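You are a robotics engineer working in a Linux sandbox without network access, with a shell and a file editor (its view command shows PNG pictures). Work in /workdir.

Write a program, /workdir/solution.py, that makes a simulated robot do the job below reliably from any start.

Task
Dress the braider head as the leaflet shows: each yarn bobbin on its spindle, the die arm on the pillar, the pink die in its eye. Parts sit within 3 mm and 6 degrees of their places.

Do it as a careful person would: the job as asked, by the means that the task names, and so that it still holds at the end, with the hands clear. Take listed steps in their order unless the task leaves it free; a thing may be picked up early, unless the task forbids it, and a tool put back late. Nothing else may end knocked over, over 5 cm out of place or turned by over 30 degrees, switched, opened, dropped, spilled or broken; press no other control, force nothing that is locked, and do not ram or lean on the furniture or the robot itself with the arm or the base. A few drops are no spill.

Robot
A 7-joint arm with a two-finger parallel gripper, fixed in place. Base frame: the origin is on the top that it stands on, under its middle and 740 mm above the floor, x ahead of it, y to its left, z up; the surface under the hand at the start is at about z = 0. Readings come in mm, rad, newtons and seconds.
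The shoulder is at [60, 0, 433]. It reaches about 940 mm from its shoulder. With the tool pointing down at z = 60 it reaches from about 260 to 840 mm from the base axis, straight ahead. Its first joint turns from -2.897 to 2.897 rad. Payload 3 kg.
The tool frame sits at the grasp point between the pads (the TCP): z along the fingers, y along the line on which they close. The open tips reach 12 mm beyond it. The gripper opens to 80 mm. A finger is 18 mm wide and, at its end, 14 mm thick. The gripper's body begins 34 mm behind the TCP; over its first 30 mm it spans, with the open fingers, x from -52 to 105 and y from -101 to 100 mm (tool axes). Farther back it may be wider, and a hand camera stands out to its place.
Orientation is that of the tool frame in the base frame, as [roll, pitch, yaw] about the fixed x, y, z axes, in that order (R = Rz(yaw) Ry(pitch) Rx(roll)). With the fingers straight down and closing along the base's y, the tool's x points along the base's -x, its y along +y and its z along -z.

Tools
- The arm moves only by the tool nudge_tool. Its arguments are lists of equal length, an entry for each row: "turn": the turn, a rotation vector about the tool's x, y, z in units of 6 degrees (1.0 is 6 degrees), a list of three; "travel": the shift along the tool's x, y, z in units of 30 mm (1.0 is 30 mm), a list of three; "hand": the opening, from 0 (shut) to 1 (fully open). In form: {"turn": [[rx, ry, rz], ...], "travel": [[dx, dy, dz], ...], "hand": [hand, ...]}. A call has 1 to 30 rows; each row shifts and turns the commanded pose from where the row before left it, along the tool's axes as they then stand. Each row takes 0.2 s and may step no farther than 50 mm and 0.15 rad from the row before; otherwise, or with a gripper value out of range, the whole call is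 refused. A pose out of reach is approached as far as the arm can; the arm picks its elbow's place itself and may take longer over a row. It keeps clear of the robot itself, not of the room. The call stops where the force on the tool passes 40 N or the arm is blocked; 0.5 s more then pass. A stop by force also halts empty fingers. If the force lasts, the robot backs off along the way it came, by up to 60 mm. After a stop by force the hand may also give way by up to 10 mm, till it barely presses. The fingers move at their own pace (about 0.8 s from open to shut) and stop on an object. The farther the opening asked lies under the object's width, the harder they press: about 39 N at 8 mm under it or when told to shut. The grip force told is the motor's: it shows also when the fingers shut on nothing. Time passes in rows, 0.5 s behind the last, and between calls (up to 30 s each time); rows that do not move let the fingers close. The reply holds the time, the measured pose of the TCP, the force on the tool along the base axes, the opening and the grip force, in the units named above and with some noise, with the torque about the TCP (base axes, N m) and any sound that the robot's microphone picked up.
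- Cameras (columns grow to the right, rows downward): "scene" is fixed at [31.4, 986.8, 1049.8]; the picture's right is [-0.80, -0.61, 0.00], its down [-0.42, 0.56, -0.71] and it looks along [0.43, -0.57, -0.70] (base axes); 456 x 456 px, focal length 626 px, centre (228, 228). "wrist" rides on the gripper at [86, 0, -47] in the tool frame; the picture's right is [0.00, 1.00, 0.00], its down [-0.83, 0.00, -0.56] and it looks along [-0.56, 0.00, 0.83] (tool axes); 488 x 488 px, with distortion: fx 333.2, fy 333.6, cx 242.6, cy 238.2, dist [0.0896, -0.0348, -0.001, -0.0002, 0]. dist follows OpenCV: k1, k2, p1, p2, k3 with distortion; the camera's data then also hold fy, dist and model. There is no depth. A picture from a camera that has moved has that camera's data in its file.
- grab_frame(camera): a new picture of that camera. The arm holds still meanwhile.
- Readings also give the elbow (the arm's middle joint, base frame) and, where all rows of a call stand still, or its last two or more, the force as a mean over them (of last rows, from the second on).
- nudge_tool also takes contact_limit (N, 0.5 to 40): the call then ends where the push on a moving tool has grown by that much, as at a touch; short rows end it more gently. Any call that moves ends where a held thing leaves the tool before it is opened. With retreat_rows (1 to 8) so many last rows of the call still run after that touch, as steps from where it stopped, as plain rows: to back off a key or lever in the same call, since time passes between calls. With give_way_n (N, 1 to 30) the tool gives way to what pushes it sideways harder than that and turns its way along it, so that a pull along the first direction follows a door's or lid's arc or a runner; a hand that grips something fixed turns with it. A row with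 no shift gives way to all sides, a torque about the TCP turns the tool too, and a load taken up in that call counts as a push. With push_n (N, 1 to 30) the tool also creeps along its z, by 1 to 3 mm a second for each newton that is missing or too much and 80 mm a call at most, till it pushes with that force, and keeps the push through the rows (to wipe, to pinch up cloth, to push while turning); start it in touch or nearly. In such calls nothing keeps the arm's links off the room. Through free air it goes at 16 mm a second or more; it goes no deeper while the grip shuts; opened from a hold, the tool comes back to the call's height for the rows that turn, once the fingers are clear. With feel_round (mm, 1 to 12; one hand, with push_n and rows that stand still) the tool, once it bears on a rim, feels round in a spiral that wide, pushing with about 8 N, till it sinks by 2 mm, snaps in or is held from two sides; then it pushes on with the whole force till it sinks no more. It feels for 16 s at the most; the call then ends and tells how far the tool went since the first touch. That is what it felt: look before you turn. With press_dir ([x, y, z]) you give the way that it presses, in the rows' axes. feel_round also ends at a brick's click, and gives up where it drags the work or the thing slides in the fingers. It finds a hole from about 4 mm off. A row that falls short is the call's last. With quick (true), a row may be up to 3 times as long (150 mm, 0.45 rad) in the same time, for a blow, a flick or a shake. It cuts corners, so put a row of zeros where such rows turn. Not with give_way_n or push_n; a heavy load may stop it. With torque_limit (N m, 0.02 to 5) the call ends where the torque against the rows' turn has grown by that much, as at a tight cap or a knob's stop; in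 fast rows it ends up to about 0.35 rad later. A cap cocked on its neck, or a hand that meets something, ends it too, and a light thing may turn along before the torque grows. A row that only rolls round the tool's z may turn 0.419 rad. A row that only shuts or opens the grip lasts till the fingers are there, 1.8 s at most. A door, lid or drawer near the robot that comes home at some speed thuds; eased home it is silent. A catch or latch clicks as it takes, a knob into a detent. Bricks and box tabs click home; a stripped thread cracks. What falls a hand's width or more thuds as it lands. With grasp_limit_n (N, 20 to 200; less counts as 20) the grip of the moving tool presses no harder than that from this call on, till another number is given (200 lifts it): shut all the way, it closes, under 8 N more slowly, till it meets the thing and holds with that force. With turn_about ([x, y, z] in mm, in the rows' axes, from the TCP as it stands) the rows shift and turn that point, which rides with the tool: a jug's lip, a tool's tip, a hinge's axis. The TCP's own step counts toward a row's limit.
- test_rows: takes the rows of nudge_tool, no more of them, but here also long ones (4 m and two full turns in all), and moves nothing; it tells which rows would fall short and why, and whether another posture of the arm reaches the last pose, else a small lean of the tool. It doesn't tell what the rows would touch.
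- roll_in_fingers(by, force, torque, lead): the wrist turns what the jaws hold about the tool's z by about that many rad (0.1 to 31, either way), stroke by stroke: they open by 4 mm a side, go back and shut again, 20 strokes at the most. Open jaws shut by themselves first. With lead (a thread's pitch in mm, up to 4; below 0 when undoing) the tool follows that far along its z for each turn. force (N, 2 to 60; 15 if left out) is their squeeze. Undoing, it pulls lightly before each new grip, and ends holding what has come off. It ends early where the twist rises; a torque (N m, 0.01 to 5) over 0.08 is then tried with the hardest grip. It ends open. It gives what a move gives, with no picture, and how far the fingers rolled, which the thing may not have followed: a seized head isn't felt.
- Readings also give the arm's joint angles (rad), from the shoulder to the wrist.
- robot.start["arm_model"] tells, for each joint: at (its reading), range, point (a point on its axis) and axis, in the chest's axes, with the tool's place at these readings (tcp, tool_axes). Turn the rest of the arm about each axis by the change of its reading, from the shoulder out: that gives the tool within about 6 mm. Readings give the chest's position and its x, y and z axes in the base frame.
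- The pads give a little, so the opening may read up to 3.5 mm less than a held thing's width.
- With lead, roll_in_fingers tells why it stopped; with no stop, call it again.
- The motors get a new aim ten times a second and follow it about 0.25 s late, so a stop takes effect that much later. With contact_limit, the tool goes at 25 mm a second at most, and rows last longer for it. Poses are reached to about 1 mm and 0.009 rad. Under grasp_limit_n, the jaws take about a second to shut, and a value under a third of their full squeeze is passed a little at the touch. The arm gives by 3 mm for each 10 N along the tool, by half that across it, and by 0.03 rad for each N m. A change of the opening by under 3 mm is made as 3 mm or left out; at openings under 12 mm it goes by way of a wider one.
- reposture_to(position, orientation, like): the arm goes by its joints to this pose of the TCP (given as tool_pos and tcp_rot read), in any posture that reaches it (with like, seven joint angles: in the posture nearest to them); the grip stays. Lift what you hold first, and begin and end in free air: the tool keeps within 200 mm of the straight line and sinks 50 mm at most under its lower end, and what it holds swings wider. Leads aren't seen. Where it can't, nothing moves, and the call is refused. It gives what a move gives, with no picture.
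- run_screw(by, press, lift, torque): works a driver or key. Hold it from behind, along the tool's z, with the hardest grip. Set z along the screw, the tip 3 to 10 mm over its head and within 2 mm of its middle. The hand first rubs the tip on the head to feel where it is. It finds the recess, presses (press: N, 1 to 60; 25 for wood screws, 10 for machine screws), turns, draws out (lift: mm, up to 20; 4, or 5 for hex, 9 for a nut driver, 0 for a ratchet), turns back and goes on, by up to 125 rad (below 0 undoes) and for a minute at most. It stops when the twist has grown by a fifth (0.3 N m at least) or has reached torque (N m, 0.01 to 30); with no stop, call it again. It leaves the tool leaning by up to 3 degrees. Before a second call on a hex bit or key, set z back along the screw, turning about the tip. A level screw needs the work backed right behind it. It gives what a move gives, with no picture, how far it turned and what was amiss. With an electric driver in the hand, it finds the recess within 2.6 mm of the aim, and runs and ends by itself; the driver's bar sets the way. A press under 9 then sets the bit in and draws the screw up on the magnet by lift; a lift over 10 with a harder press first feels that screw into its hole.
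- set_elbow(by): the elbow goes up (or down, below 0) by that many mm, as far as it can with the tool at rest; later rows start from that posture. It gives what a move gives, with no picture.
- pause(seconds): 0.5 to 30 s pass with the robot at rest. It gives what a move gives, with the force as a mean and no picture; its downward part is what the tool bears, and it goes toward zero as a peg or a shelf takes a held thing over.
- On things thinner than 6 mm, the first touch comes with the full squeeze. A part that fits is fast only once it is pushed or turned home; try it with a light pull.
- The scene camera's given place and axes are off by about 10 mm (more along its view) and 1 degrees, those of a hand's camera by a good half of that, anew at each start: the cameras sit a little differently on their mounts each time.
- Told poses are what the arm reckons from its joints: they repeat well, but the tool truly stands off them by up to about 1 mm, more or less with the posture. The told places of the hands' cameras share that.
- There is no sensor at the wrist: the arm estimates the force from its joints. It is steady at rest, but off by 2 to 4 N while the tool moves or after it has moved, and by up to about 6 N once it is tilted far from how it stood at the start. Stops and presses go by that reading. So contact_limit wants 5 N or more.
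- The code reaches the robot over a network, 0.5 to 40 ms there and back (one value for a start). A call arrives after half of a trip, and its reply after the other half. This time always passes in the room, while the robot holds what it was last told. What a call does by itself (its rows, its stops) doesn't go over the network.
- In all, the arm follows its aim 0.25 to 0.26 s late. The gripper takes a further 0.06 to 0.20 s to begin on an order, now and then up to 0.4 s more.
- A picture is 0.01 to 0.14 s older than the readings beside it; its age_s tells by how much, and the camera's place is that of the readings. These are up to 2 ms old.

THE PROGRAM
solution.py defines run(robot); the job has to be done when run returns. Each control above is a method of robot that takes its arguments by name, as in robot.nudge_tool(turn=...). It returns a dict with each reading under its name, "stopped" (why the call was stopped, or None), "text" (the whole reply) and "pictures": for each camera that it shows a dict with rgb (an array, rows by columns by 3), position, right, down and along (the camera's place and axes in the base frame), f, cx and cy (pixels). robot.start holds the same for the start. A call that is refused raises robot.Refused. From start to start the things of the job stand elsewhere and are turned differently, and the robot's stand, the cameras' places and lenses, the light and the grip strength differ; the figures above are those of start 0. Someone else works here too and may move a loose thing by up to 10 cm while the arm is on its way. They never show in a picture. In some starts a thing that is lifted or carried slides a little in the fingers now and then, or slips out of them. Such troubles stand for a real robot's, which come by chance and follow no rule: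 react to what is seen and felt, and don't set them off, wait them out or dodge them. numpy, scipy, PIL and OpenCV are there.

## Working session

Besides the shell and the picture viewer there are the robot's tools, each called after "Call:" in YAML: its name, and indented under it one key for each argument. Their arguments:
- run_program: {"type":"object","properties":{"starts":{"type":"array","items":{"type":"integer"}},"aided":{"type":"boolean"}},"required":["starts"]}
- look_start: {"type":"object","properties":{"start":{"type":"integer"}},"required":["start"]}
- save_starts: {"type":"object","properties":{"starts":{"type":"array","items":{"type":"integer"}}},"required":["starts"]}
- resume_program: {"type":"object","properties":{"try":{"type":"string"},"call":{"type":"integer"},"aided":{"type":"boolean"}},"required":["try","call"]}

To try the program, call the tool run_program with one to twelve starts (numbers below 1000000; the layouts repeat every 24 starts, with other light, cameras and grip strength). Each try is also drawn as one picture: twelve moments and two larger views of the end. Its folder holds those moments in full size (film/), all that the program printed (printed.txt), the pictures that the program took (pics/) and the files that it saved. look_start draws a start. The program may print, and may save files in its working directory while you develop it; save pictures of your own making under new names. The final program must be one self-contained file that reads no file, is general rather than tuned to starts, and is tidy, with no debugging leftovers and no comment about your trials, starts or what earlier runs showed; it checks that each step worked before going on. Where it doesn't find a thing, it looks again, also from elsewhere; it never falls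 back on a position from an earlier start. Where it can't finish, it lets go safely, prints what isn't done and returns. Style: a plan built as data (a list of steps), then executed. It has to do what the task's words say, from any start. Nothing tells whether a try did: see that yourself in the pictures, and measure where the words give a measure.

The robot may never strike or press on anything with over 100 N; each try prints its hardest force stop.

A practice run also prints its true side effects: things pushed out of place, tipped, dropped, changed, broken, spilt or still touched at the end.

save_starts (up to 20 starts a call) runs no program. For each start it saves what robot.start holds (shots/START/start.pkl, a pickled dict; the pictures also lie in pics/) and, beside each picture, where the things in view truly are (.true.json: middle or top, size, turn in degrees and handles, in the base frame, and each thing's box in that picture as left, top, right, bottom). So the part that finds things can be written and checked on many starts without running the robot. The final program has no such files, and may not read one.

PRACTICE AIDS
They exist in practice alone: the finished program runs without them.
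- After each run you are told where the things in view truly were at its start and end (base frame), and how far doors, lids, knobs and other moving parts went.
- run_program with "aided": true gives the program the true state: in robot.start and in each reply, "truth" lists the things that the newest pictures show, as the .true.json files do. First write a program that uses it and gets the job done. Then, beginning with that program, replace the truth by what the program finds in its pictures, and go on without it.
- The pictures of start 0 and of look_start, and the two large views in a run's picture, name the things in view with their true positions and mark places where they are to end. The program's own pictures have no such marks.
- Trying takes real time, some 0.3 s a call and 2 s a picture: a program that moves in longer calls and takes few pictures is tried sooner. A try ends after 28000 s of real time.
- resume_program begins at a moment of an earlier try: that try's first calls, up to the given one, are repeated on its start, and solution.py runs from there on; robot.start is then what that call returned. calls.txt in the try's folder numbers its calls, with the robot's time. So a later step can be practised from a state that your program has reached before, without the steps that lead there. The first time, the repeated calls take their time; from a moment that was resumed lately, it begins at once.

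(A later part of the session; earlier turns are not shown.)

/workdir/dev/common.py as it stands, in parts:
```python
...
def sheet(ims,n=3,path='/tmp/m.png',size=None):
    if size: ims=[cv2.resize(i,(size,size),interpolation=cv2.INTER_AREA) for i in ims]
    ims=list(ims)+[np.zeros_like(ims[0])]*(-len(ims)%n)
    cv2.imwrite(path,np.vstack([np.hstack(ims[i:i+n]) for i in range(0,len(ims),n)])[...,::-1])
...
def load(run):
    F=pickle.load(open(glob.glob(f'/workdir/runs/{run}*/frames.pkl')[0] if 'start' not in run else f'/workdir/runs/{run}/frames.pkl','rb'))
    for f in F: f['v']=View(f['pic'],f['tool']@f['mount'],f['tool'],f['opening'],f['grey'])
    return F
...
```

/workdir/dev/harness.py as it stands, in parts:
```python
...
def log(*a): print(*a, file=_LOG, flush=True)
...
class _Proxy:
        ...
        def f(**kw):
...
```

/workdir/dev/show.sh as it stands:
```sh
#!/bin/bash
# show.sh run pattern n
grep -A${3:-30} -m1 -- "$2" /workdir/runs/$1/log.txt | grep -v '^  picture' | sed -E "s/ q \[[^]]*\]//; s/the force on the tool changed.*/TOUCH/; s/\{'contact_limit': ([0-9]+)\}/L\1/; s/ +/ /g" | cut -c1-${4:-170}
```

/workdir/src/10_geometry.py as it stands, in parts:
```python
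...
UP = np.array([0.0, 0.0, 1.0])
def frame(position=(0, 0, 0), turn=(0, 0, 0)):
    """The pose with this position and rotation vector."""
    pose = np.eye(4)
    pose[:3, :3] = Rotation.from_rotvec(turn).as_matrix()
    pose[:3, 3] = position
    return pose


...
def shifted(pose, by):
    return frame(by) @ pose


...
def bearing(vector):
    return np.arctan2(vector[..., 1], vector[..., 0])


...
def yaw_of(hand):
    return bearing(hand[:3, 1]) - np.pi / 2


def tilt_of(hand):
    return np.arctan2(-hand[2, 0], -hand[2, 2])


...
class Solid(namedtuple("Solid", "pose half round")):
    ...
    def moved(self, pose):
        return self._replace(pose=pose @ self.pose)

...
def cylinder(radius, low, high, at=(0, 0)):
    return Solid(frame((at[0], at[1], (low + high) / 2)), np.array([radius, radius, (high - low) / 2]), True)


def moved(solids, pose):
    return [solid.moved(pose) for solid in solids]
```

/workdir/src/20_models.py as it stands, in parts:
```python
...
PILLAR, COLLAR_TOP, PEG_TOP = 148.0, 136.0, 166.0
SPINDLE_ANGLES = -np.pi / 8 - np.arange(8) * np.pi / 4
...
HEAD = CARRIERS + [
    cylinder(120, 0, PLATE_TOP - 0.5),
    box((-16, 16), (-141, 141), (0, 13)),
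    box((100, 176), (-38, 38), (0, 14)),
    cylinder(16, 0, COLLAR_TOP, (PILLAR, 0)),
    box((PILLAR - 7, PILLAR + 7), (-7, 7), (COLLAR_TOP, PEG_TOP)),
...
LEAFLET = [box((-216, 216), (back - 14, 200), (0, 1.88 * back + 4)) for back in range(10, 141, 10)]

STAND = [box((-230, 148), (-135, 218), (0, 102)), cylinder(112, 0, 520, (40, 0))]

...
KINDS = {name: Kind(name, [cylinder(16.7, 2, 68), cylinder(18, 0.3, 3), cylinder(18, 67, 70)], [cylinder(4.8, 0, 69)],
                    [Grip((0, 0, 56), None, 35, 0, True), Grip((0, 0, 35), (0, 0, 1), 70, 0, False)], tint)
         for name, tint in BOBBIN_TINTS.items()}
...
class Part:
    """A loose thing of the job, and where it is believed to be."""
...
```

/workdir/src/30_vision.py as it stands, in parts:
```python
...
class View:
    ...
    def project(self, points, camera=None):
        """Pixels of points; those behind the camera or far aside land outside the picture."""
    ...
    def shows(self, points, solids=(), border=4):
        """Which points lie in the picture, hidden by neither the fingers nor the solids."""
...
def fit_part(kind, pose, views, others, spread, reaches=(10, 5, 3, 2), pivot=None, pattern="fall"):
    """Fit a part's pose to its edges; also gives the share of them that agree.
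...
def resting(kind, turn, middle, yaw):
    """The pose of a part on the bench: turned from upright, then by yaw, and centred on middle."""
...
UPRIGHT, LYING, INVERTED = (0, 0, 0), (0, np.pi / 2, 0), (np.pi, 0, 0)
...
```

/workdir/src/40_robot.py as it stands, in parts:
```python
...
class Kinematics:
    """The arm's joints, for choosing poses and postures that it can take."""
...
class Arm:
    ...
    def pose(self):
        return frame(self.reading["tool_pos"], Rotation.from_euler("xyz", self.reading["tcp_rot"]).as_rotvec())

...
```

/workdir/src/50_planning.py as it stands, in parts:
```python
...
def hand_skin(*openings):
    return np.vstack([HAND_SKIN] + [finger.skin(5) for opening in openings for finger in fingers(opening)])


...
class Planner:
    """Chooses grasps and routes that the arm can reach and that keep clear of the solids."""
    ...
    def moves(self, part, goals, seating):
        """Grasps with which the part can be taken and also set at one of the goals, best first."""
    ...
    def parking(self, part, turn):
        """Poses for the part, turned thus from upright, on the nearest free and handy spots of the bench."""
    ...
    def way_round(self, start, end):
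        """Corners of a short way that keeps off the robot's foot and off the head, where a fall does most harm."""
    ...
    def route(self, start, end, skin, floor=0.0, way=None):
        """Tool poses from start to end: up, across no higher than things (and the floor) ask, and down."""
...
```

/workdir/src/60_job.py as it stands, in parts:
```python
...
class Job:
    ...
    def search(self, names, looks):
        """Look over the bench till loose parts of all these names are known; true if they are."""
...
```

Call:
run_program:
  starts: [24,25,26,27,28,34]
  aided: true

```text
start 24: the program ran to its end; ended at 1230 s after 870 calls; force stops 1, the hardest at 40 N; side effects: none; picture: runs/014_start24/film.png
truly, at the start (base frame, mm): yarn bobbin middle [905.0, 156.0, 35.0], turned -1.0 degrees; yarn bobbin middle [638.0, 104.0, 35.0], turned 150.0 degrees; yarn bobbin middle [605.0, 218.0, 35.0], turned 27.0 degrees; yarn bobbin middle [725.0, 329.0, 35.0], turned -136.0 degrees; yarn bobbin middle [492.0, 325.0, 35.0], turned -171.0 degrees; yarn bobbin middle [778.0, 147.0, 35.0], turned -34.0 degrees; yarn bobbin middle [592.0, 291.0, 35.0], turned -97.0 degrees; yarn bobbin middle [277.0, 328.0, 35.0], turned -95.0 degrees; die arm middle [309.0, -48.0, 12.0], turned -8.0 degrees; braiding die middle [201.0, 175.0, 14.0], turned 7.0 degrees; thickness gauge middle [290.0, -570.0, 155.0], turned 0.0 degrees; braider leaflet middle [740.0, -83.0, 133.0], turned 170.0 degrees
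truly, at the end (base frame, mm): yarn bobbin middle [492.0, 195.0, 81.0], turned 90.0 degrees; yarn bobbin middle [376.0, 81.0, 81.0], turned 178.0 degrees; yarn bobbin middle [443.0, 80.0, 81.0], turned 9.0 degrees; yarn bobbin middle [444.0, 243.0, 81.0], turned -133.0 degrees; yarn bobbin middle [329.0, 129.0, 81.0], turned 175.0 degrees; yarn bobbin middle [492.0, 129.0, 81.0], turned -15.0 degrees; yarn bobbin middle [376.0, 243.0, 81.0], turned -4.0 degrees; yarn bobbin middle [329.0, 196.0, 81.0], turned -106.0 degrees; die arm middle [410.0, 88.0, 146.0], turned 180.0 degrees; braiding die middle [620.0, 222.0, 12.0], turned -30.0 degrees
Setback at the spindle 4: staged drop
Setback at the spindle 1: staged drop
Setback at the spindle 7: the white bobbin is no longer where it was
Setback at the pillar: staged drop
Setback at the eye: staged drop
Not done: die at the eye

start 25: the program ran to its end; ended at 1118 s after 2978 calls; force stops 0; side effects: none; picture: runs/014_start25/film.png
truly, at the start (base frame, mm): yarn bobbin middle [285.0, -726.0, 35.0], turned -52.0 degrees; yarn bobbin middle [293.0, -632.0, 35.0], turned 44.0 degrees; yarn bobbin middle [378.0, -311.0, 35.0], turned 82.0 degrees; yarn bobbin middle [403.0, -580.0, 35.0], turned -47.0 degrees; yarn bobbin middle [380.0, -210.0, 35.0], turned 53.0 degrees; yarn bobbin middle [377.0, -784.0, 35.0], turned 140.0 degrees; yarn bobbin middle [201.0, -770.0, 35.0], turned -129.0 degrees; yarn bobbin middle [376.0, -437.0, 35.0], turned -26.0 degrees; die arm middle [240.0, -168.0, 12.0], turned -114.0 degrees; braiding die middle [89.0, -272.0, 14.0], turned 143.0 degrees
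truly, at the end (base frame, mm): yarn bobbin middle [245.0, -542.0, 81.0], turned -52.0 degrees; yarn bobbin middle [130.0, -426.0, 81.0], turned 5.0 degrees; yarn bobbin middle [293.0, -426.0, 81.0], turned 69.0 degrees; yarn bobbin middle [294.0, -494.0, 81.0], turned -44.0 degrees; yarn bobbin middle [178.0, -379.0, 81.0], turned 8.0 degrees; yarn bobbin middle [178.0, -541.0, 81.0], turned -9.0 degrees; yarn bobbin middle [130.0, -493.0, 81.0], turned -6.0 degrees; yarn bobbin middle [246.0, -379.0, 81.0], turned 79.0 degrees; die arm middle [138.0, -460.0, 146.0], turned 90.0 degrees; braiding die middle [104.0, -340.0, 14.0], turned -110.0 degrees; braider leaflet middle [-25.0, -664.0, 133.0], turned 101.0 degrees
Setback at the spindle 4: staged drop
Setback at the spindle 1: staged drop
Setback at the pillar: staged drop
Setback at the eye: staged drop
Setback at the eye: no die was found
Setback at the eye: no die was found
Setback at the eye: no die was found
Setback at the eye: no die was found
Setback at the eye: no die was found
Setback: the hand could not be raised
Setback at the eye: no die was found
Setback at the eye: no die was found
Setback at the eye: no die was found
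Setback at the eye: no die was found
Setback at the eye: no die was found
Setback at the eye: no die was found
Setback: the hand could not be raised
Setback at the eye: no die was found
Setback at the eye: no die was found
Setback at the eye: no die was found
Setback at the eye: no die was found
Setback at the eye: no die was found
Setback at the eye: no die was found
Setback: the hand could not be raised
Not done: die at the eye

start 26: the program ran to its end; ended at 778 s after 538 calls; force stops 0; side effects: none; picture: runs/014_start26/film.png
truly, at the start (base frame, mm): yarn bobbin middle [394.0, -788.0, 35.0], turned -122.0 degrees; yarn bobbin middle [237.0, -599.0, 35.0], turned -10.0 degrees; yarn bobbin middle [426.0, -406.0, 35.0], turned -77.0 degrees; yarn bobbin middle [314.0, -627.0, 35.0], turned -128.0 degrees; yarn bobbin middle [320.0, -18.0, 35.0], turned -61.0 degrees; yarn bobbin middle [189.0, -703.0, 35.0], turned 95.0 degrees; yarn bobbin middle [425.0, -673.0, 35.0], turned -10.0 degrees; yarn bobbin middle [379.0, -232.0, 35.0], turned 24.0 degrees; die arm middle [234.0, -132.0, 12.0], turned -110.0 degrees; braiding die middle [308.0, -254.0, 14.0], turned -51.0 degrees
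truly, at the end (base frame, mm): yarn bobbin middle [296.0, -492.0, 81.0], turned 59.0 degrees; yarn bobbin middle [228.0, -491.0, 81.0], turned 11.0 degrees; yarn bobbin middle [343.0, -377.0, 81.0], turned -123.0 degrees; yarn bobbin middle [344.0, -444.0, 81.0], turned -62.0 degrees; yarn bobbin middle [229.0, -328.0, 81.0], turned -125.0 degrees; yarn bobbin middle [181.0, -376.0, 81.0], turned 120.0 degrees; yarn bobbin middle [181.0, -443.0, 81.0], turned 66.0 degrees; yarn bobbin middle [295.0, -329.0, 81.0], turned 4.0 degrees; die arm middle [188.0, -410.0, 146.0], turned 90.0 degrees; braiding die middle [306.0, -256.0, 11.0], turned -53.0 degrees
Setback at the spindle 2: staged drop
Setback at the spindle 1: staged drop
Setback at the pillar: staged drop
Setback at the eye: staged drop
Setback at the eye: the die is no longer where it was
Setback at the eye: the die is no longer where it was
Setback at the eye: the die cannot be reached
Setback at the eye: the die cannot be reached
Setback at the eye: the die cannot be reached
Setback at the eye: the die cannot be reached
Setback at the eye: the die cannot be reached
Setback at the eye: the die cannot be reached
Setback at the eye: the die cannot be reached
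Setback at the eye: the die cannot be reached
Setback at the eye: the die cannot be reached
Setback at the eye: the die cannot be reached
Setback at the eye: the die cannot be reached
Setback at the eye: the die cannot be reached
Setback at the eye: the die cannot be reached
Setback at the eye: the die cannot be reached
Setback at the eye: the die cannot be reached
Not done: die at the eye

start 27: the program ran to its end; ended at 1257 s after 3061 calls; force stops 0; side effects: none; picture: runs/014_start27/film.png
truly, at the start (base frame, mm): yarn bobbin middle [366.0, -215.0, 35.0], turned 93.0 degrees; yarn bobbin middle [568.0, -639.0, 35.0], turned -134.0 degrees; yarn bobbin middle [126.0, -353.0, 35.0], turned 52.0 degrees; yarn bobbin middle [641.0, -542.0, 35.0], turned -16.0 degrees; yarn bobbin middle [329.0, -139.0, 35.0], turned -44.0 degrees; yarn bobbin middle [486.0, -491.0, 35.0], turned 161.0 degrees; yarn bobbin middle [484.0, -699.0, 35.0], turned 49.0 degrees; yarn bobbin middle [235.0, -142.0, 35.0], turned -138.0 degrees; die arm middle [66.0, -284.0, 12.0], turned -20.0 degrees; braiding die middle [265.0, -52.0, 14.0], turned -157.0 degrees
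truly, at the end (base frame, mm): yarn bobbin middle [415.0, -422.0, 81.0], turned 78.0 degrees; yarn bobbin middle [368.0, -307.0, 81.0], turned 122.0 degrees; yarn bobbin middle [415.0, -354.0, 81.0], turned -18.0 degrees; yarn bobbin middle [367.0, -470.0, 81.0], turned 63.0 degrees; yarn bobbin middle [300.0, -469.0, 81.0], turned -103.0 degrees; die arm middle [282.0, -440.0, 146.0], turned 135.0 degrees; braiding die middle [258.0, -95.0, 12.0], turned 171.0 degrees
Setback at the spindle 2: stopped in row 6: the held thing left the tool; the commanded pose is now the measured one
Setback at the spindle 2: stopped in row 6: the held thing left the tool; the commanded pose is now the measured one
Setback at the spindle 4: staged drop
Setback at the spindle 4: stopped in row 5: the held thing left the tool; the commanded pose is now the measured one
Setback at the spindle 1: staged drop
Setback at the spindle 5: stopped in row 13: the held thing left the tool; the commanded pose is now the measured one
Setback at the pillar: staged drop
Setback at the eye: staged drop
Setback at the eye: no die was found
Setback at the eye: no die was found
Setback at the eye: no die was found
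Setback at the eye: no die was found
Setback at the eye: no die was found
Setback: the hand could not be raised
Setback at the eye: no die was found
Setback at the eye: no die was found
Setback at the eye: no die was found
Setback at the eye: no die was found
Setback at the eye: no die was found
Setback at the eye: no die was found
Setback: the hand could not be raised
Setback at the eye: no die was found
Setback at the eye: no die was found
Setback at the eye: no die was found
Setback at the eye: no die was found
Setback at the eye: no die was found
Setback at the eye: no die was found
Setback: the hand could not be raised
Not done: die at the eye

start 28: the program ran to its end; ended at 936 s after 675 calls; force stops 0; side effects: none; picture: runs/014_start28/film.png
truly, at the start (base frame, mm): yarn bobbin middle [710.0, 113.0, 35.0], turned 43.0 degrees; yarn bobbin middle [624.0, 308.0, 35.0], turned 157.0 degrees; yarn bobbin middle [231.0, 277.0, 35.0], turned 60.0 degrees; yarn bobbin middle [805.0, 114.0, 35.0], turned 54.0 degrees; yarn bobbin middle [291.0, 124.0, 35.0], turned -149.0 degrees; yarn bobbin middle [675.0, 237.0, 35.0], turned -124.0 degrees; yarn bobbin middle [804.0, 190.0, 35.0], turned 112.0 degrees; yarn bobbin middle [447.0, 322.0, 35.0], turned -22.0 degrees; die arm middle [340.0, 10.0, 12.0], turned -79.0 degrees; braiding die middle [359.0, 152.0, 14.0], turned -161.0 degrees; braider leaflet middle [709.0, -112.0, 133.0], turned -164.0 degrees
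truly, at the end (base frame, mm): yarn bobbin middle [591.0, 196.0, 81.0], turned 58.0 degrees; yarn bobbin middle [544.0, 243.0, 81.0], turned 99.0 degrees; yarn bobbin middle [477.0, 243.0, 81.0], turned 57.0 degrees; yarn bobbin middle [477.0, 81.0, 81.0], turned 52.0 degrees; yarn bobbin middle [429.0, 128.0, 81.0], turned 121.0 degrees; yarn bobbin middle [592.0, 129.0, 81.0], turned -128.0 degrees; yarn bobbin middle [543.0, 80.0, 81.0], turned -158.0 degrees; yarn bobbin middle [429.0, 195.0, 81.0], turned -36.0 degrees; die arm middle [510.0, 88.0, 146.0], turned 180.0 degrees; braiding die middle [237.0, 274.0, 11.0], turned -50.0 degrees; braider leaflet middle [709.0, -112.0, 133.0], turned -164.0 degrees
Setback at the spindle 2: the red bobbin is no longer where it was
Setback at the spindle 4: staged drop
Setback at the spindle 1: staged drop
Setback at the pillar: staged drop
Setback at the eye: staged drop
Setback at the eye: the die is no longer where it was
Setback at the eye: the die is no longer where it was
Setback at the eye: the die is no longer where it was
Setback at the eye: the die is no longer where it was
Setback at the eye: the die is no longer where it was
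Setback at the eye: the die is no longer where it was
Setback at the eye: the die is no longer where it was
Setback at the eye: the die is no longer where it was
Setback at the eye: the die is no longer where it was
Setback at the eye: the die is no longer where it was
Setback at the eye: the die is no longer where it was
Setback at the eye: the die is no longer where it was
Setback at the eye: the die is no longer where it was
Setback at the eye: the die is no longer where it was
Setback at the eye: the die is no longer where it was
Setback at the eye: the die is no longer where it was
Setback at the eye: the die is no longer where it was
Not done: die at the eye

start 34: the program ran to its end; ended at 790 s after 486 calls; force stops 0; side effects: none; picture: runs/014_start34/film.png
truly, at the start (base frame, mm): yarn bobbin middle [705.0, -349.0, 35.0], turned 124.0 degrees; yarn bobbin middle [611.0, -220.0, 35.0], turned -169.0 degrees; yarn bobbin middle [167.0, -272.0, 35.0], turned 47.0 degrees; yarn bobbin middle [679.0, -250.0, 35.0], turned -104.0 degrees; yarn bobbin middle [482.0, -30.0, 35.0], turned 3.0 degrees; yarn bobbin middle [430.0, -393.0, 35.0], turned -25.0 degrees; yarn bobbin middle [786.0, -348.0, 35.0], turned 42.0 degrees; yarn bobbin middle [345.0, 102.0, 35.0], turned 109.0 degrees; die arm middle [244.0, 46.0, 12.0], turned -106.0 degrees; braiding die middle [243.0, 196.0, 14.0], turned 128.0 degrees
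truly, at the end (base frame, mm): yarn bobbin middle [521.0, -244.0, 81.0], turned 124.0 degrees; yarn bobbin middle [522.0, -178.0, 81.0], turned 120.0 degrees; yarn bobbin middle [406.0, -293.0, 81.0], turned 67.0 degrees; yarn bobbin middle [473.0, -292.0, 81.0], turned -112.0 degrees; yarn bobbin middle [358.0, -177.0, 81.0], turned -30.0 degrees; yarn bobbin middle [359.0, -245.0, 81.0], turned -142.0 degrees; yarn bobbin middle [474.0, -130.0, 81.0], turned 177.0 degrees; yarn bobbin middle [406.0, -129.0, 81.0], turned 61.0 degrees; die arm middle [244.0, 46.0, 12.0], turned -106.0 degrees; braiding die middle [243.0, 196.0, 14.0], turned 128.0 degrees; braider leaflet middle [304.0, -536.0, 133.0], turned 135.0 degrees
Setback at the spindle 2: staged drop
Setback at the spindle 2: the red bobbin is no longer where it was
Setback at the spindle 1: staged drop
Setback at the spindle 5: stopped in row 6: the held thing left the tool; the commanded pose is now the measured one
Setback at the pillar: the die arm cannot be reached
Setback at the pillar: the die arm cannot be reached
Setback at the pillar: the die arm cannot be reached
Setback at the pillar: the die arm cannot be reached
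Setback at the pillar: the die arm cannot be reached
Setback at the pillar: the die arm cannot be reached
Setback at the pillar: the die arm cannot be reached
Setback at the pillar: the die arm cannot be reached
Setback at the pillar: the die arm cannot be reached
Setback at the pillar: the die arm cannot be reached
Setback at the pillar: the die arm cannot be reached
Setback at the pillar: the die arm cannot be reached
Setback at the pillar: the die arm cannot be reached
Setback at the pillar: the die arm cannot be reached
Setback at the pillar: the die arm cannot be reached
Setback at the pillar: the die arm cannot be reached
Setback at the pillar: the die arm cannot be reached
Setback at the pillar: the die arm cannot be reached
Not done: die arm at the pillar
Not done: die at the eye
```

```bash
cd /workdir; dev/show.sh 014_start34 "place='pillar'" 16 200; cat > /tmp/l.py <<'E'
exec(open('dev/common.py').read())
F=load('014_start34'); f=F[-1]
st=pickle.load(open('shots/10/start.pkl','rb')); K=Kinematics(st)
parts=[Part(KINDS[n],p) for n,p,pl in f['parts']]; arm=[p for p in parts if p.kind.name=='die arm'][0]
print(arm.pose[:3,3],np.degrees(bearing(arm.pose[:3,0])))
sol=STAND+moved(HEAD,f['head'])+moved(LEAFLET,f['leaflet'])+[s for p in parts if p is not arm for s in p.solids]
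P=Planner(K,sol,f['head'])
seat=f['head']@frame((PILLAR,0,COLLAR_TOP),np.pi*UP)
for goals,seating in (([seat],True),(P.parking(arm,UPRIGHT),False)):
  M=P.moves(arm,goals,seating)
  for m in M[:5]:
    hold=inv(m.grasp.tool)@m.grasp.stance; end=shifted(m.goal@inv(hold),44*UP)
    skin=np.vstack([hand_skin(m.grasp.grip.width)]+[s.skin(6) for s in moved(arm.kind.solids,hold)])
    R=P.route(m.grasp.tool,end,skin,0,P.way_round(m.grasp.tool[:3,3],end[:3,3]))
    print(round(m.cost,1),m.grasp.grip,np.degrees([yaw_of(m.grasp.tool),tilt_of(m.grasp.tool)]),[int(p[2,3]) for p in R[::4]])
E
python3 /tmp/l.py
```

```text
STEP Step(part='die arm', place='pillar', needs=('spindle 1', 'spindle 2', 'spindle 3', 'spindle 4', 'spindle 5', 'spindle 6', 'spindle 7', 'spindle 8'))
 358 nudge 8 t=576 [ 474.2 -291.7 335.3] F [-0.3 -0.9 -0.9] o 56.8 0.0 
 359 nudge 1 t=577 [ 474.2 -291.7 335.2] F [-0.2 -1. -1. ] o 79.8 0.1 
 360 nudge 2 t=578 [ 474.2 -291.7 335.2] F [-0.3 -1. -1.1] o 79.8 0.1 
 361 repos 0 t=581 [327.6 67.1 334.7] F [ 0.2 -0.2 -3. ] o 79.8 0.0 
 362 nudge 4 t=582 [327.9 66.8 334.7] F [ 0.1 -0.3 -3.1] o 79.8 0.1 
 noticed ['die a[244, 47, 8]', 'die[243, 196, 14]']
 moves 18 ['4.7/20/0/32', '4.9/30/0/32', '5.6/10/0/32']
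 moves 76 ['2.4/20/0/32', '2.4/20/0/32', '2.6/30/0/32']
 moves 74 ['4.0/47/0/32', '4.0/30/0/32', '4.1/40/0/32']
SETBACK in attempt the die arm cannot be reached
RECOVER
 364 repos 0 t=588 [360.1 74.4 335.1] F [-0.5 -1.1 -3.5] o 79.8 0.1 
 365 nudge 4 t=589 [360.2 74.4 334.9] F [-0.5 -1.2 -3.5] o 79.8 0.0 
 noticed ['die a[244, 47, 8]', 'die[243, 196, 14]']
[315.64  25.26  -0.28] 163.83986511950738
4.7 Grip(point=(0, 0, 12), closing=(0, 1, 0), width=32, floor=0, seats=True) [-16.17 -20.  ] [549, 194, 194, 194, 194, 194, 194, 194, 194, 194, 194, 194, 194, 194, 194, 194, 194, 194, 194, 194]
4.9 Grip(point=(0, 0, 12), closing=(0, 1, 0), width=32, floor=0, seats=True) [-16.17 -30.  ] [550, 195, 195, 195, 195, 195, 195, 195, 195, 195, 195, 195, 195, 195, 195, 195, 195, 195, 195, 195]
5.6 Grip(point=(0, 0, 12), closing=(1, 0, 0), width=32, floor=12, seats=True) [ 73.84 -10.  ] [560, 205, 205, 205, 205, 205, 205, 205, 205, 205, 205, 205, 205, 205, 205, 205, 205, 205, 205, 205]
5.7 Grip(point=(0, 0, 12), closing=(0, 1, 0), width=32, floor=0, seats=True) [-196.17   10.  ] [548, 193, 193, 193, 193, 193, 193, 193, 193, 193, 193, 193, 193, 193, 193, 193, 193, 193, 193, 193]
5.7 Grip(point=(0, 0, 12), closing=(0, 1, 0), width=32, floor=0, seats=True) [-16.17 -10.  ] [548, 193, 193, 193, 193, 193, 193, 193, 193, 193, 193, 193, 193, 193, 193, 193, 193, 193, 193, 193]
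2.4 Grip(point=(0, 0, 12), closing=(0, 1, 0), width=32, floor=0, seats=True) [-16.17 -20.  ] [549, 143, 143, 143, 143, 143, 143, 143, 143, 141, 113, 101, 29, 28, 60]
2.4 Grip(point=(0, 0, 12), closing=(0, 1, 0), width=32, floor=0, seats=True) [-16.17 -20.  ] [549, 145, 145, 145, 145, 145, 145, 145, 145, 145, 145, 145, 108, 98, 64, 29, 28, 28]
2.6 Grip(point=(0, 0, 12), closing=(0, 1, 0), width=32, floor=0, seats=True) [-16.17 -30.  ] [550, 143, 143, 143, 143, 143, 143, 143, 143, 143, 136, 132, 119, 107, 29, 29, 29]
2.6 Grip(point=(0, 0, 12), closing=(0, 1, 0), width=32, floor=0, seats=True) [-16.17 -30.  ] [550, 145, 145, 145, 145, 145, 145, 145, 145, 145, 145, 145, 111, 93, 65, 29, 29, 29]
3.4 Grip(point=(0, 0, 12), closing=(1, 0, 0), width=32, floor=12, seats=True) [ 73.84 -10.  ] [560, 91, 91, 91, 91, 91, 91, 91, 91, 91, 75, 75, 39, 71]
```

View /workdir/runs/014_start34/film.png

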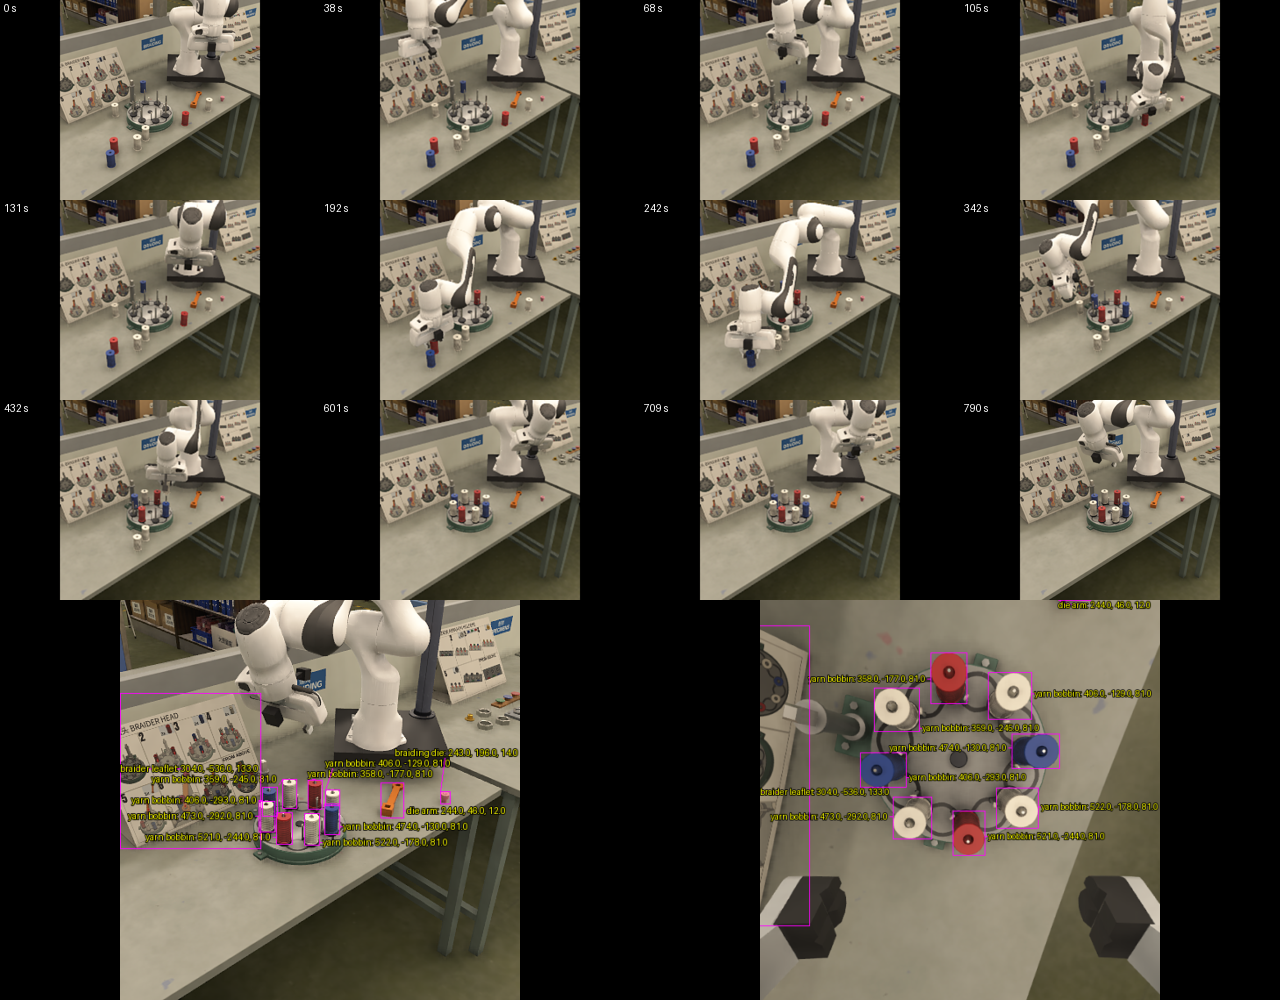

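```bash
cd /workdir; sed -i 's/cylinder(112, 0, 520, (40, 0))/cylinder(75, 0, 520, (50, 0))/' src/20_models.py; for s in 24 25 26 28; do echo == $s; grep -A14 "^DROP die [0-9]" runs/014_start$s/log.txt | grep -v "repos\|nudge\|SETBACK" | cut -c1-150; done; grep -B8 -A6 "force on the tool pass\|40 N" runs/014_start24/log.txt | sed -E "s/ q \[[^]]*\]//; s/the force on the tool changed.*/TOUCH/; s/\{'contact_limit': ([0-9]+)\}/L\1/; s/ +/ /g" | cut -c1-190 | head -40
```

```text
== 24
DROP die 81 0.35
RECOVER
  picture 84
  noticed ['die[210, 230, 12]']
STEP Step(part='die', place='eye', needs=('pillar',))
== 25
DROP die 50 0.39
RECOVER
    394 test_rows would fall short: row 1, 2, 3, 4, 5, 6, 7 (row 1: the arm would meet the robot's body; short by 90.0 mm and 0.0 rad; another posture
    395 test_rows would fall short: row 1, 2, 3, 4, 5, 6, 7, 8, 9, 10, 11, 12, 13, 14 (row 1: the arm would meet the robot's body; short by 90.0 mm an
    396 test_rows would fall short: row 1, 2, 3, 4, 5, 6, 7, 8, 9, 10, 11, 12, 13, 14, 15 (row 1: the arm would meet the robot's body; short by 90.0 m
    397 test_rows would fall short: row 1, 2, 3, 4 (row 1: the arm would meet the robot's body; short by 90.0 mm and 0.0 rad; another posture of the a
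STEP Step(part='die', place='eye', needs=('pillar',))
    399 test_rows would fall short: row 1, 2, 3, 4, 5, 6, 7 (row 1: the arm would meet the robot's body; short by 90.0 mm and 0.0 rad; another posture
    400 test_rows would fall short: row 1, 2, 3, 4, 5, 6, 7, 8, 9, 10, 11, 12, 13, 14 (row 1: the arm would meet the robot's body; short by 90.0 mm an
    401 test_rows would fall short: row 1, 2, 3, 4, 5, 6, 7, 8, 9, 10, 11, 12, 13, 14, 15 (row 1: the arm would meet the robot's body; short by 90.0 m
== 26
DROP die 37 0.31
RECOVER
  picture 76
  noticed ['die[302, -258, 14]']
STEP Step(part='die', place='eye', needs=('pillar',))
== 28
DROP die 77 0.32
RECOVER
  picture 82
  noticed []
STEP Step(part='die', place='eye', needs=('pillar',))
 fit q=0.74 moved [ 0.4 0.7 -0.6] die [621.8 223.5 24.5] tilt 88.3 ERR [ 0.8 1.5 -1.5] truetilt 90 trueyaw -30.0
 fit q=0.74 moved [ 0.3 0.7 -0.5] die [621.7 223.5 24.6] tilt 88.3 ERR [ 0.7 1.5 -1.4] truetilt 90 trueyaw -30.0
 hold [22.7 0.1 2.7] [ 0. -91. 0.1] NOW die [621. 222.1 25.4] tilt 89.0 ERR [-0. 0.1 -0.6] truetilt 90 trueyaw -30.0
 593 nudge 4 t=878 [624.8 229.6 22.6] F [0.8 0.6 2.5] o 22.9 25.1 
 594 nudge 9 L8 t=881 [625.8 229.4 13.7] F [ 0.6 -0.5 6.4] o 22.9 24.8 
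 595 nudge 4 t=882 [625.9 229.5 13.7] F [ 0.8 -0.4 6.4] o 22.9 25.3 
 596 nudge 4 t=883 [625.9 229.5 13.7] F [ 1.1 -0.3 6.3] o 22.9 25.2 
 597 nudge 4 t=885 [625.9 229.5 13.7] F [ 1.2 -0.3 6.3] o 22.9 25.4 
 598 nudge 1 t=886 [625.4 229.3 12.6] F [-0.9 1. 3.3] o 38.1 0.1 stopped in row 1: the force on the tool passed its limit at 40 N (the readings are from after the stop); the commanded pose i
 599 nudge 2 t=887 [625.4 229.4 12.6] F [0.2 0.5 2.7] o 45.9 0.1 
 600 nudge 7 t=888 [625.6 229.7 72.4] F [ 0.3 -1.5 0.3] o 45.9 0.1 
STEP Step(part='die', place='eye', needs=('pillar',))
 602 nudge 10 t=891 [625.9 228.8 334.4] F [ 0.1 -1.2 0.1] o 45.9 0.1 
 603 nudge 1 t=892 [625.9 228.7 334.4] F [ 0.1 -1.2 0. ] o 79.7 0.1 
 604 nudge 2 t=893 [625.9 228.8 334.4] F [ 0.1 -1.1 0.1] o 79.7 0.1 
```

```bash
cd /workdir; cat > /tmp/l.py <<'E'
exec(open('dev/common.py').read())
import re
ims=[]
for s in (24,25,26,27,28):
    F=load(f'014_start{s}'); L=open(f'runs/014_start{s}/log.txt').read()
    k=int(re.search(r'picture (\d+)',L[re.search(r'DROP die \d',L).start():])[1])
    n=0
    for f in F[k:k+12]:
        t=[t for t in f['truth'] if t['name']=='braiding die' and 'centre' in t]
        if not t or n>=4: continue
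        t=t[0]; v=f['v']; uv=v.project(np.array([t['centre']],float))[0]
        h=int(333*32/norm(v.eye-t['centre']))
        im=cv2.resize(cv2.getRectSubPix(v.raw.astype(np.uint8),(2*h,2*h),tuple(np.clip(uv,0,487))),(240,240),interpolation=cv2.INTER_CUBIC)
        cv2.putText(im,f"{s} t{t['tilt']} z{t['centre'][2]}",(2,14),0,0.5,(255,255,0)); ims.append(im); n+=1
    ims+= [np.zeros_like(ims[0])]*(4-n)
sheet(ims,4)
E
python3 /tmp/l.py
```

```text
Traceback (most recent call last):
  File "/tmp/l.py", line 6, in <module>
    k=int(re.search(r'picture (\d+)',L[re.search(r'DROP die \d',L).start():])[1])
          ~~~~~~~~~~~~~~~~~~~~~~~~~~~~~~~~~~~~~~~~~~~~~~~~~~~~~~~~~~~~~~~~~~~^^^
TypeError: 'NoneType' object is not subscriptable
```

View /tmp/m.png

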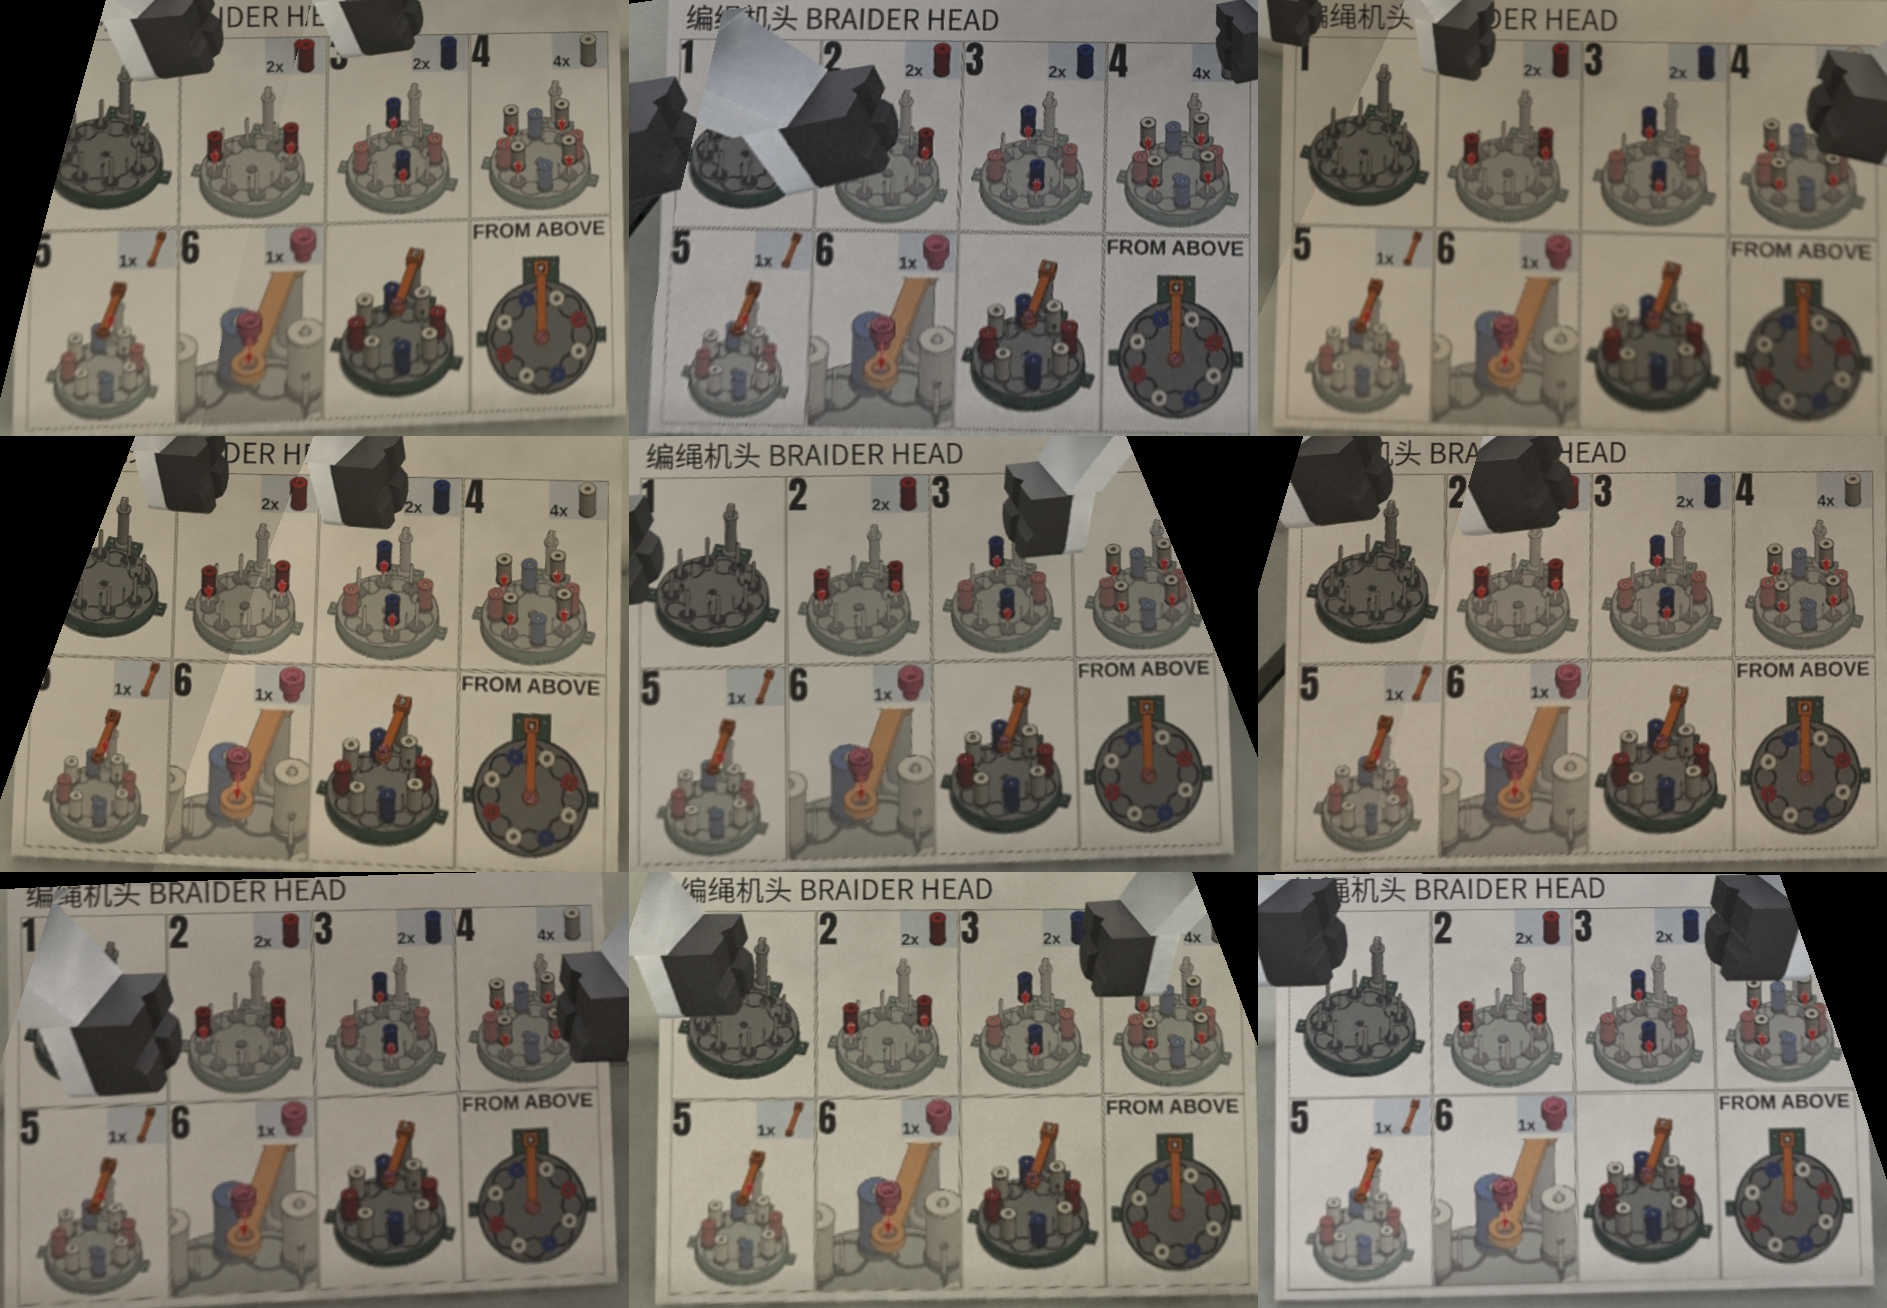

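```bash
cd /workdir; sed -i 's/for s in (24,25,26,27,28)/for s in (24,26,28)/' /tmp/l.py; python3 /tmp/l.py; grep -B7 -A2 "^DROP die [0-9]" runs/014_start25/log.txt | sed -E "s/ +/ /g" | cut -c1-260;  grep -B7 -A3 "^DROP die [0-9]" runs/014_start27/log.txt | sed -E "s/ +/ /g" | cut -c1-260; grep -m1 "would fall short" runs/014_start27/log.txt
```

```text
 fit q=0.85 moved [ 0.6 -0.7 -1.2] die [ 89.1 -273.3 12.7] tilt 0.6 ERR [ 0.1 -1.3 -1.3] truetilt 0 trueyaw 144.0
 386 nudge 6 t=620 [ 88.2 -272.2 81.1] F [ 1.1 -0.4 -1.6] o 22.1 44.4 q [-1.4 0.4 -0.1 2.8 -0.3 0.3 -0.1] 
 387 nudge 11 t=623 [ 88.4 -271.8 80.9] F [ 1.5 -1.3 -0.3] o 22.1 44.9 q [-1. 0.5 -0.4 3. -0.3 -0.4 0. ] 
 388 nudge 6 t=624 [ 88.4 -271.4 120.3] F [ 2.9 -1.3 -2.2] o 80.0 0.1 q [-0.8 0.3 -0.7 3. -0.5 -0.2 0.1] 
 389 nudge 6 t=626 [ 88.1 -272. 149.8] F [ 2.1 -2.8 -0.9] o 80.0 0.1 q [-0.6 0.2 -1. 3. -0.9 -0.1 0.4] ["out of reach, approached as far as the arm can: row 4 (row 4: the arm would meet the robot's body; short by 5.0 mm and 0.0 rad)"]
 390 nudge 1 t=627 [ 88.2 -272. 149.8] F [ 2.1 -2.7 -0.9] o 0.0 34.7 q [-0.6 0.2 -1. 3. -0.9 -0.1 0.4] 
 391 nudge 2 t=628 [ 88.2 -272. 149.8] F [ 2.1 -2.8 -0.8] o 0.0 34.1 q [-0.6 0.2 -1. 3. -0.9 -0.1 0.4] 
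DROP die 50 0.39
SETBACK in attempt staged drop
RECOVER
 fit q=0.92 moved [ 0.7 0.9 -1.3] die [264.6 -50.2 12.8] tilt 1.1 ERR [ 0.6 0.8 -1.2] truetilt 0 trueyaw -157.0
 469 nudge 7 t=743 [264.5 -50.7 92.6] F [-0.4 -0.7 -2.5] o 22.6 38.0 q [-0.5 0.4 0. 2.9 -1.8 0.2 0.5] 
 470 nudge 9 t=745 [264.6 -50.5 93.2] F [-1.6 0. -1.6] o 22.6 38.1 q [-0.3 0.3 0.1 2.9 -1.6 0.5 0.6] 
 471 nudge 6 t=747 [265. -50.5 133.4] F [-2.4 -0.2 -4.4] o 80.0 0.1 q [-0.3 0.1 0.1 3. -1.4 0.5 0.4] 
 472 nudge 6 t=748 [265.1 -50.6 141.6] F [-1.6 -2.2 -1.2] o 80.0 0.0 q [-0.3 0.1 0.2 3. -1.3 0.5 0.3] ['out of reach, approached as far as the arm can: row 2 (row 2: joint 4 at its end (1 is at the shoulder); short by 7.0 mm and 0.0 rad)']
 473 nudge 1 t=750 [265.1 -50.6 141.5] F [-1.5 -2. -1.4] o 0.0 26.6 q [-0.3 0.1 0.2 3. -1.3 0.5 0.3] 
 474 nudge 2 t=750 [265.2 -50.6 141.5] F [-1.7 -2.1 -1.3] o 0.0 26.2 q [-0.3 0.1 0.2 3. -1.3 0.5 0.3] 
DROP die 64 0.32
SETBACK in attempt staged drop
RECOVER
 475 nudge 1 t=752 [265.2 -50.5 141.5] F [-1.7 -2.2 -1.3] o 22.1 0.0 q [-0.3 0.1 0.2 3. -1.3 0.5 0.3] 
    477 test_rows would fall short: row 1, 2, 3, 4, 5, 6, 7, 8, 9, 10 (row 1: joint 4 at its end (1 is at the shoulder); short by 90.0 mm and 0.0 rad; another posture of the arm reaches the last pose)
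```

View /tmp/m.png

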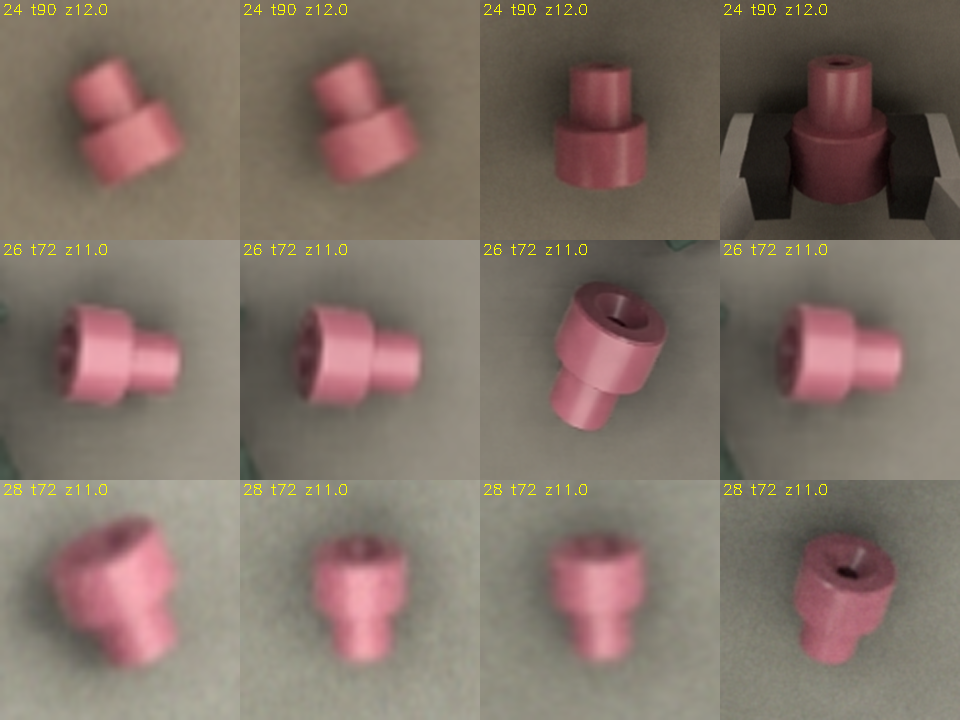

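```bash
cd /workdir; cat > /tmp/l.py <<'E'
exec(open('dev/common.py').read())
K=KINDS['die']
if len(sys.argv)>1: K=K._replace(solids=[cylinder(12,14,27.3),cylinder(7.7,0.5,15)])
ST={'0':[(UPRIGHT,0)],'180':[(INVERTED,0)],'90':[(LYING,y) for y in SPINDLE_ANGLES],'72':[((0,np.radians(72.5),0),y) for y in SPINDLE_ANGLES]}
for run in ('014_start24','014_start26','014_start28','011_start5','011_start8'):
    F=load(run); seen={}
    for f in F[12:]:
        t=[t for t in f['truth'] if t['name']=='braiding die' and 'centre' in t]
        if not t or f['held'] or f['opening']<40 or t[0]['centre'][2]>15: continue
        t=t[0]; v=f['v']; d=norm(v.eye-t['centre'])
        key=(t['tilt'],int(d/120))
        if seen.get(key,0)>=2 or not v.shows(np.array([t['centre']],float),[],30)[0] or d>480: continue
        seen[key]=seen.get(key,0)+1
        out=[]
        for n,L in ST.items():
            fits=[fit_part(K,resting(K,tu,np.array(t['centre'])+(1.5,-1.5,0),y),[v],[],(5,5,.3,.004,.004,.3)) for tu,y in L]
            out.append(f"{n}:{max(q for p,q in fits):.2f}")
        print(run[-7:],'tilt',t['tilt'],'d',int(d),out)
E
python3 /tmp/l.py
```

```text
start24 tilt 0 d 436 ['0:0.87', '180:0.60', '90:0.46', '72:0.56']
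start24 tilt 0 d 438 ['0:0.82', '180:0.58', '90:0.48', '72:0.42']
start24 tilt 0 d 245 ['0:0.88', '180:0.22', '90:0.36', '72:0.20']
start24 tilt 0 d 332 ['0:0.93', '180:0.37', '90:0.59', '72:0.64']
start24 tilt 0 d 232 ['0:0.88', '180:0.34', '90:0.35', '72:0.23']
start24 tilt 0 d 168 ['0:0.89', '180:0.32', '90:0.24', '72:0.29']
start24 tilt 90 d 410 ['0:0.38', '180:0.41', '90:1.00', '72:0.63']
start24 tilt 90 d 402 ['0:0.38', '180:0.43', '90:0.98', '72:0.55']
start24 tilt 90 d 154 ['0:0.25', '180:0.23', '90:0.77', '72:0.58']
start24 tilt 90 d 131 ['0:0.33', '180:0.21', '90:0.85', '72:0.51']
start26 tilt 0 d 425 ['0:0.87', '180:0.63', '90:0.43', '72:0.64']
start26 tilt 0 d 443 ['0:0.93', '180:0.67', '90:0.50', '72:0.59']
start26 tilt 0 d 237 ['0:0.93', '180:0.65', '90:0.38', '72:0.30']
start26 tilt 0 d 349 ['0:0.41', '180:0.19', '90:0.22', '72:0.25']
start26 tilt 0 d 306 ['0:0.93', '180:0.38', '90:0.56', '72:0.52']
start26 tilt 0 d 163 ['0:0.92', '180:0.28', '90:0.24', '72:0.30']
start26 tilt 72 d 398 ['0:0.48', '180:0.31', '90:0.76', '72:0.86']
start26 tilt 72 d 398 ['0:0.40', '180:0.37', '90:0.72', '72:0.85']
start26 tilt 72 d 172 ['0:0.26', '180:0.23', '90:0.42', '72:0.92']
start26 tilt 72 d 172 ['0:0.25', '180:0.20', '90:0.45', '72:0.90']
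start28 tilt 0 d 442 ['0:0.93', '180:0.65', '90:0.48', '72:0.64']
start28 tilt 0 d 433 ['0:0.81', '180:0.57', '90:0.50', '72:0.49']
start28 tilt 0 d 221 ['0:0.78', '180:0.37', '90:0.41', '72:0.27']
start28 tilt 0 d 202 ['0:0.60', '180:0.22', '90:0.31', '72:0.24']
start28 tilt 0 d 285 ['0:0.66', '180:0.23', '90:0.37', '72:0.36']
start28 tilt 0 d 328 ['0:0.59', '180:0.31', '90:0.41', '72:0.40']
start28 tilt 72 d 439 ['0:0.46', '180:0.42', '90:0.52', '72:0.88']
start28 tilt 72 d 407 ['0:0.85', '180:0.44', '90:0.64', '72:0.95']
start28 tilt 72 d 169 ['0:0.27', '180:0.47', '90:0.46', '72:0.84']
start28 tilt 72 d 169 ['0:0.27', '180:0.37', '90:0.45', '72:0.86']
_start5 tilt 0 d 439 ['0:0.97', '180:0.63', '90:0.44', '72:0.68']
_start5 tilt 0 d 454 ['0:0.95', '180:0.62', '90:0.50', '72:0.62']
_start5 tilt 0 d 235 ['0:0.94', '180:0.28', '90:0.46', '72:0.31']
_start5 tilt 0 d 183 ['0:0.89', '180:0.28', '90:0.46', '72:0.39']
_start5 tilt 0 d 319 ['0:0.96', '180:0.35', '90:0.46', '72:0.74']
_start8 tilt 0 d 423 ['0:1.00', '180:0.60', '90:0.37', '72:0.49']
_start8 tilt 0 d 415 ['0:1.00', '180:0.61', '90:0.37', '72:0.46']
_start8 tilt 0 d 217 ['0:0.17', '180:0.00', '90:0.23', '72:0.29']
_start8 tilt 0 d 231 ['0:0.91', '180:0.29', '90:0.47', '72:0.55']
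```

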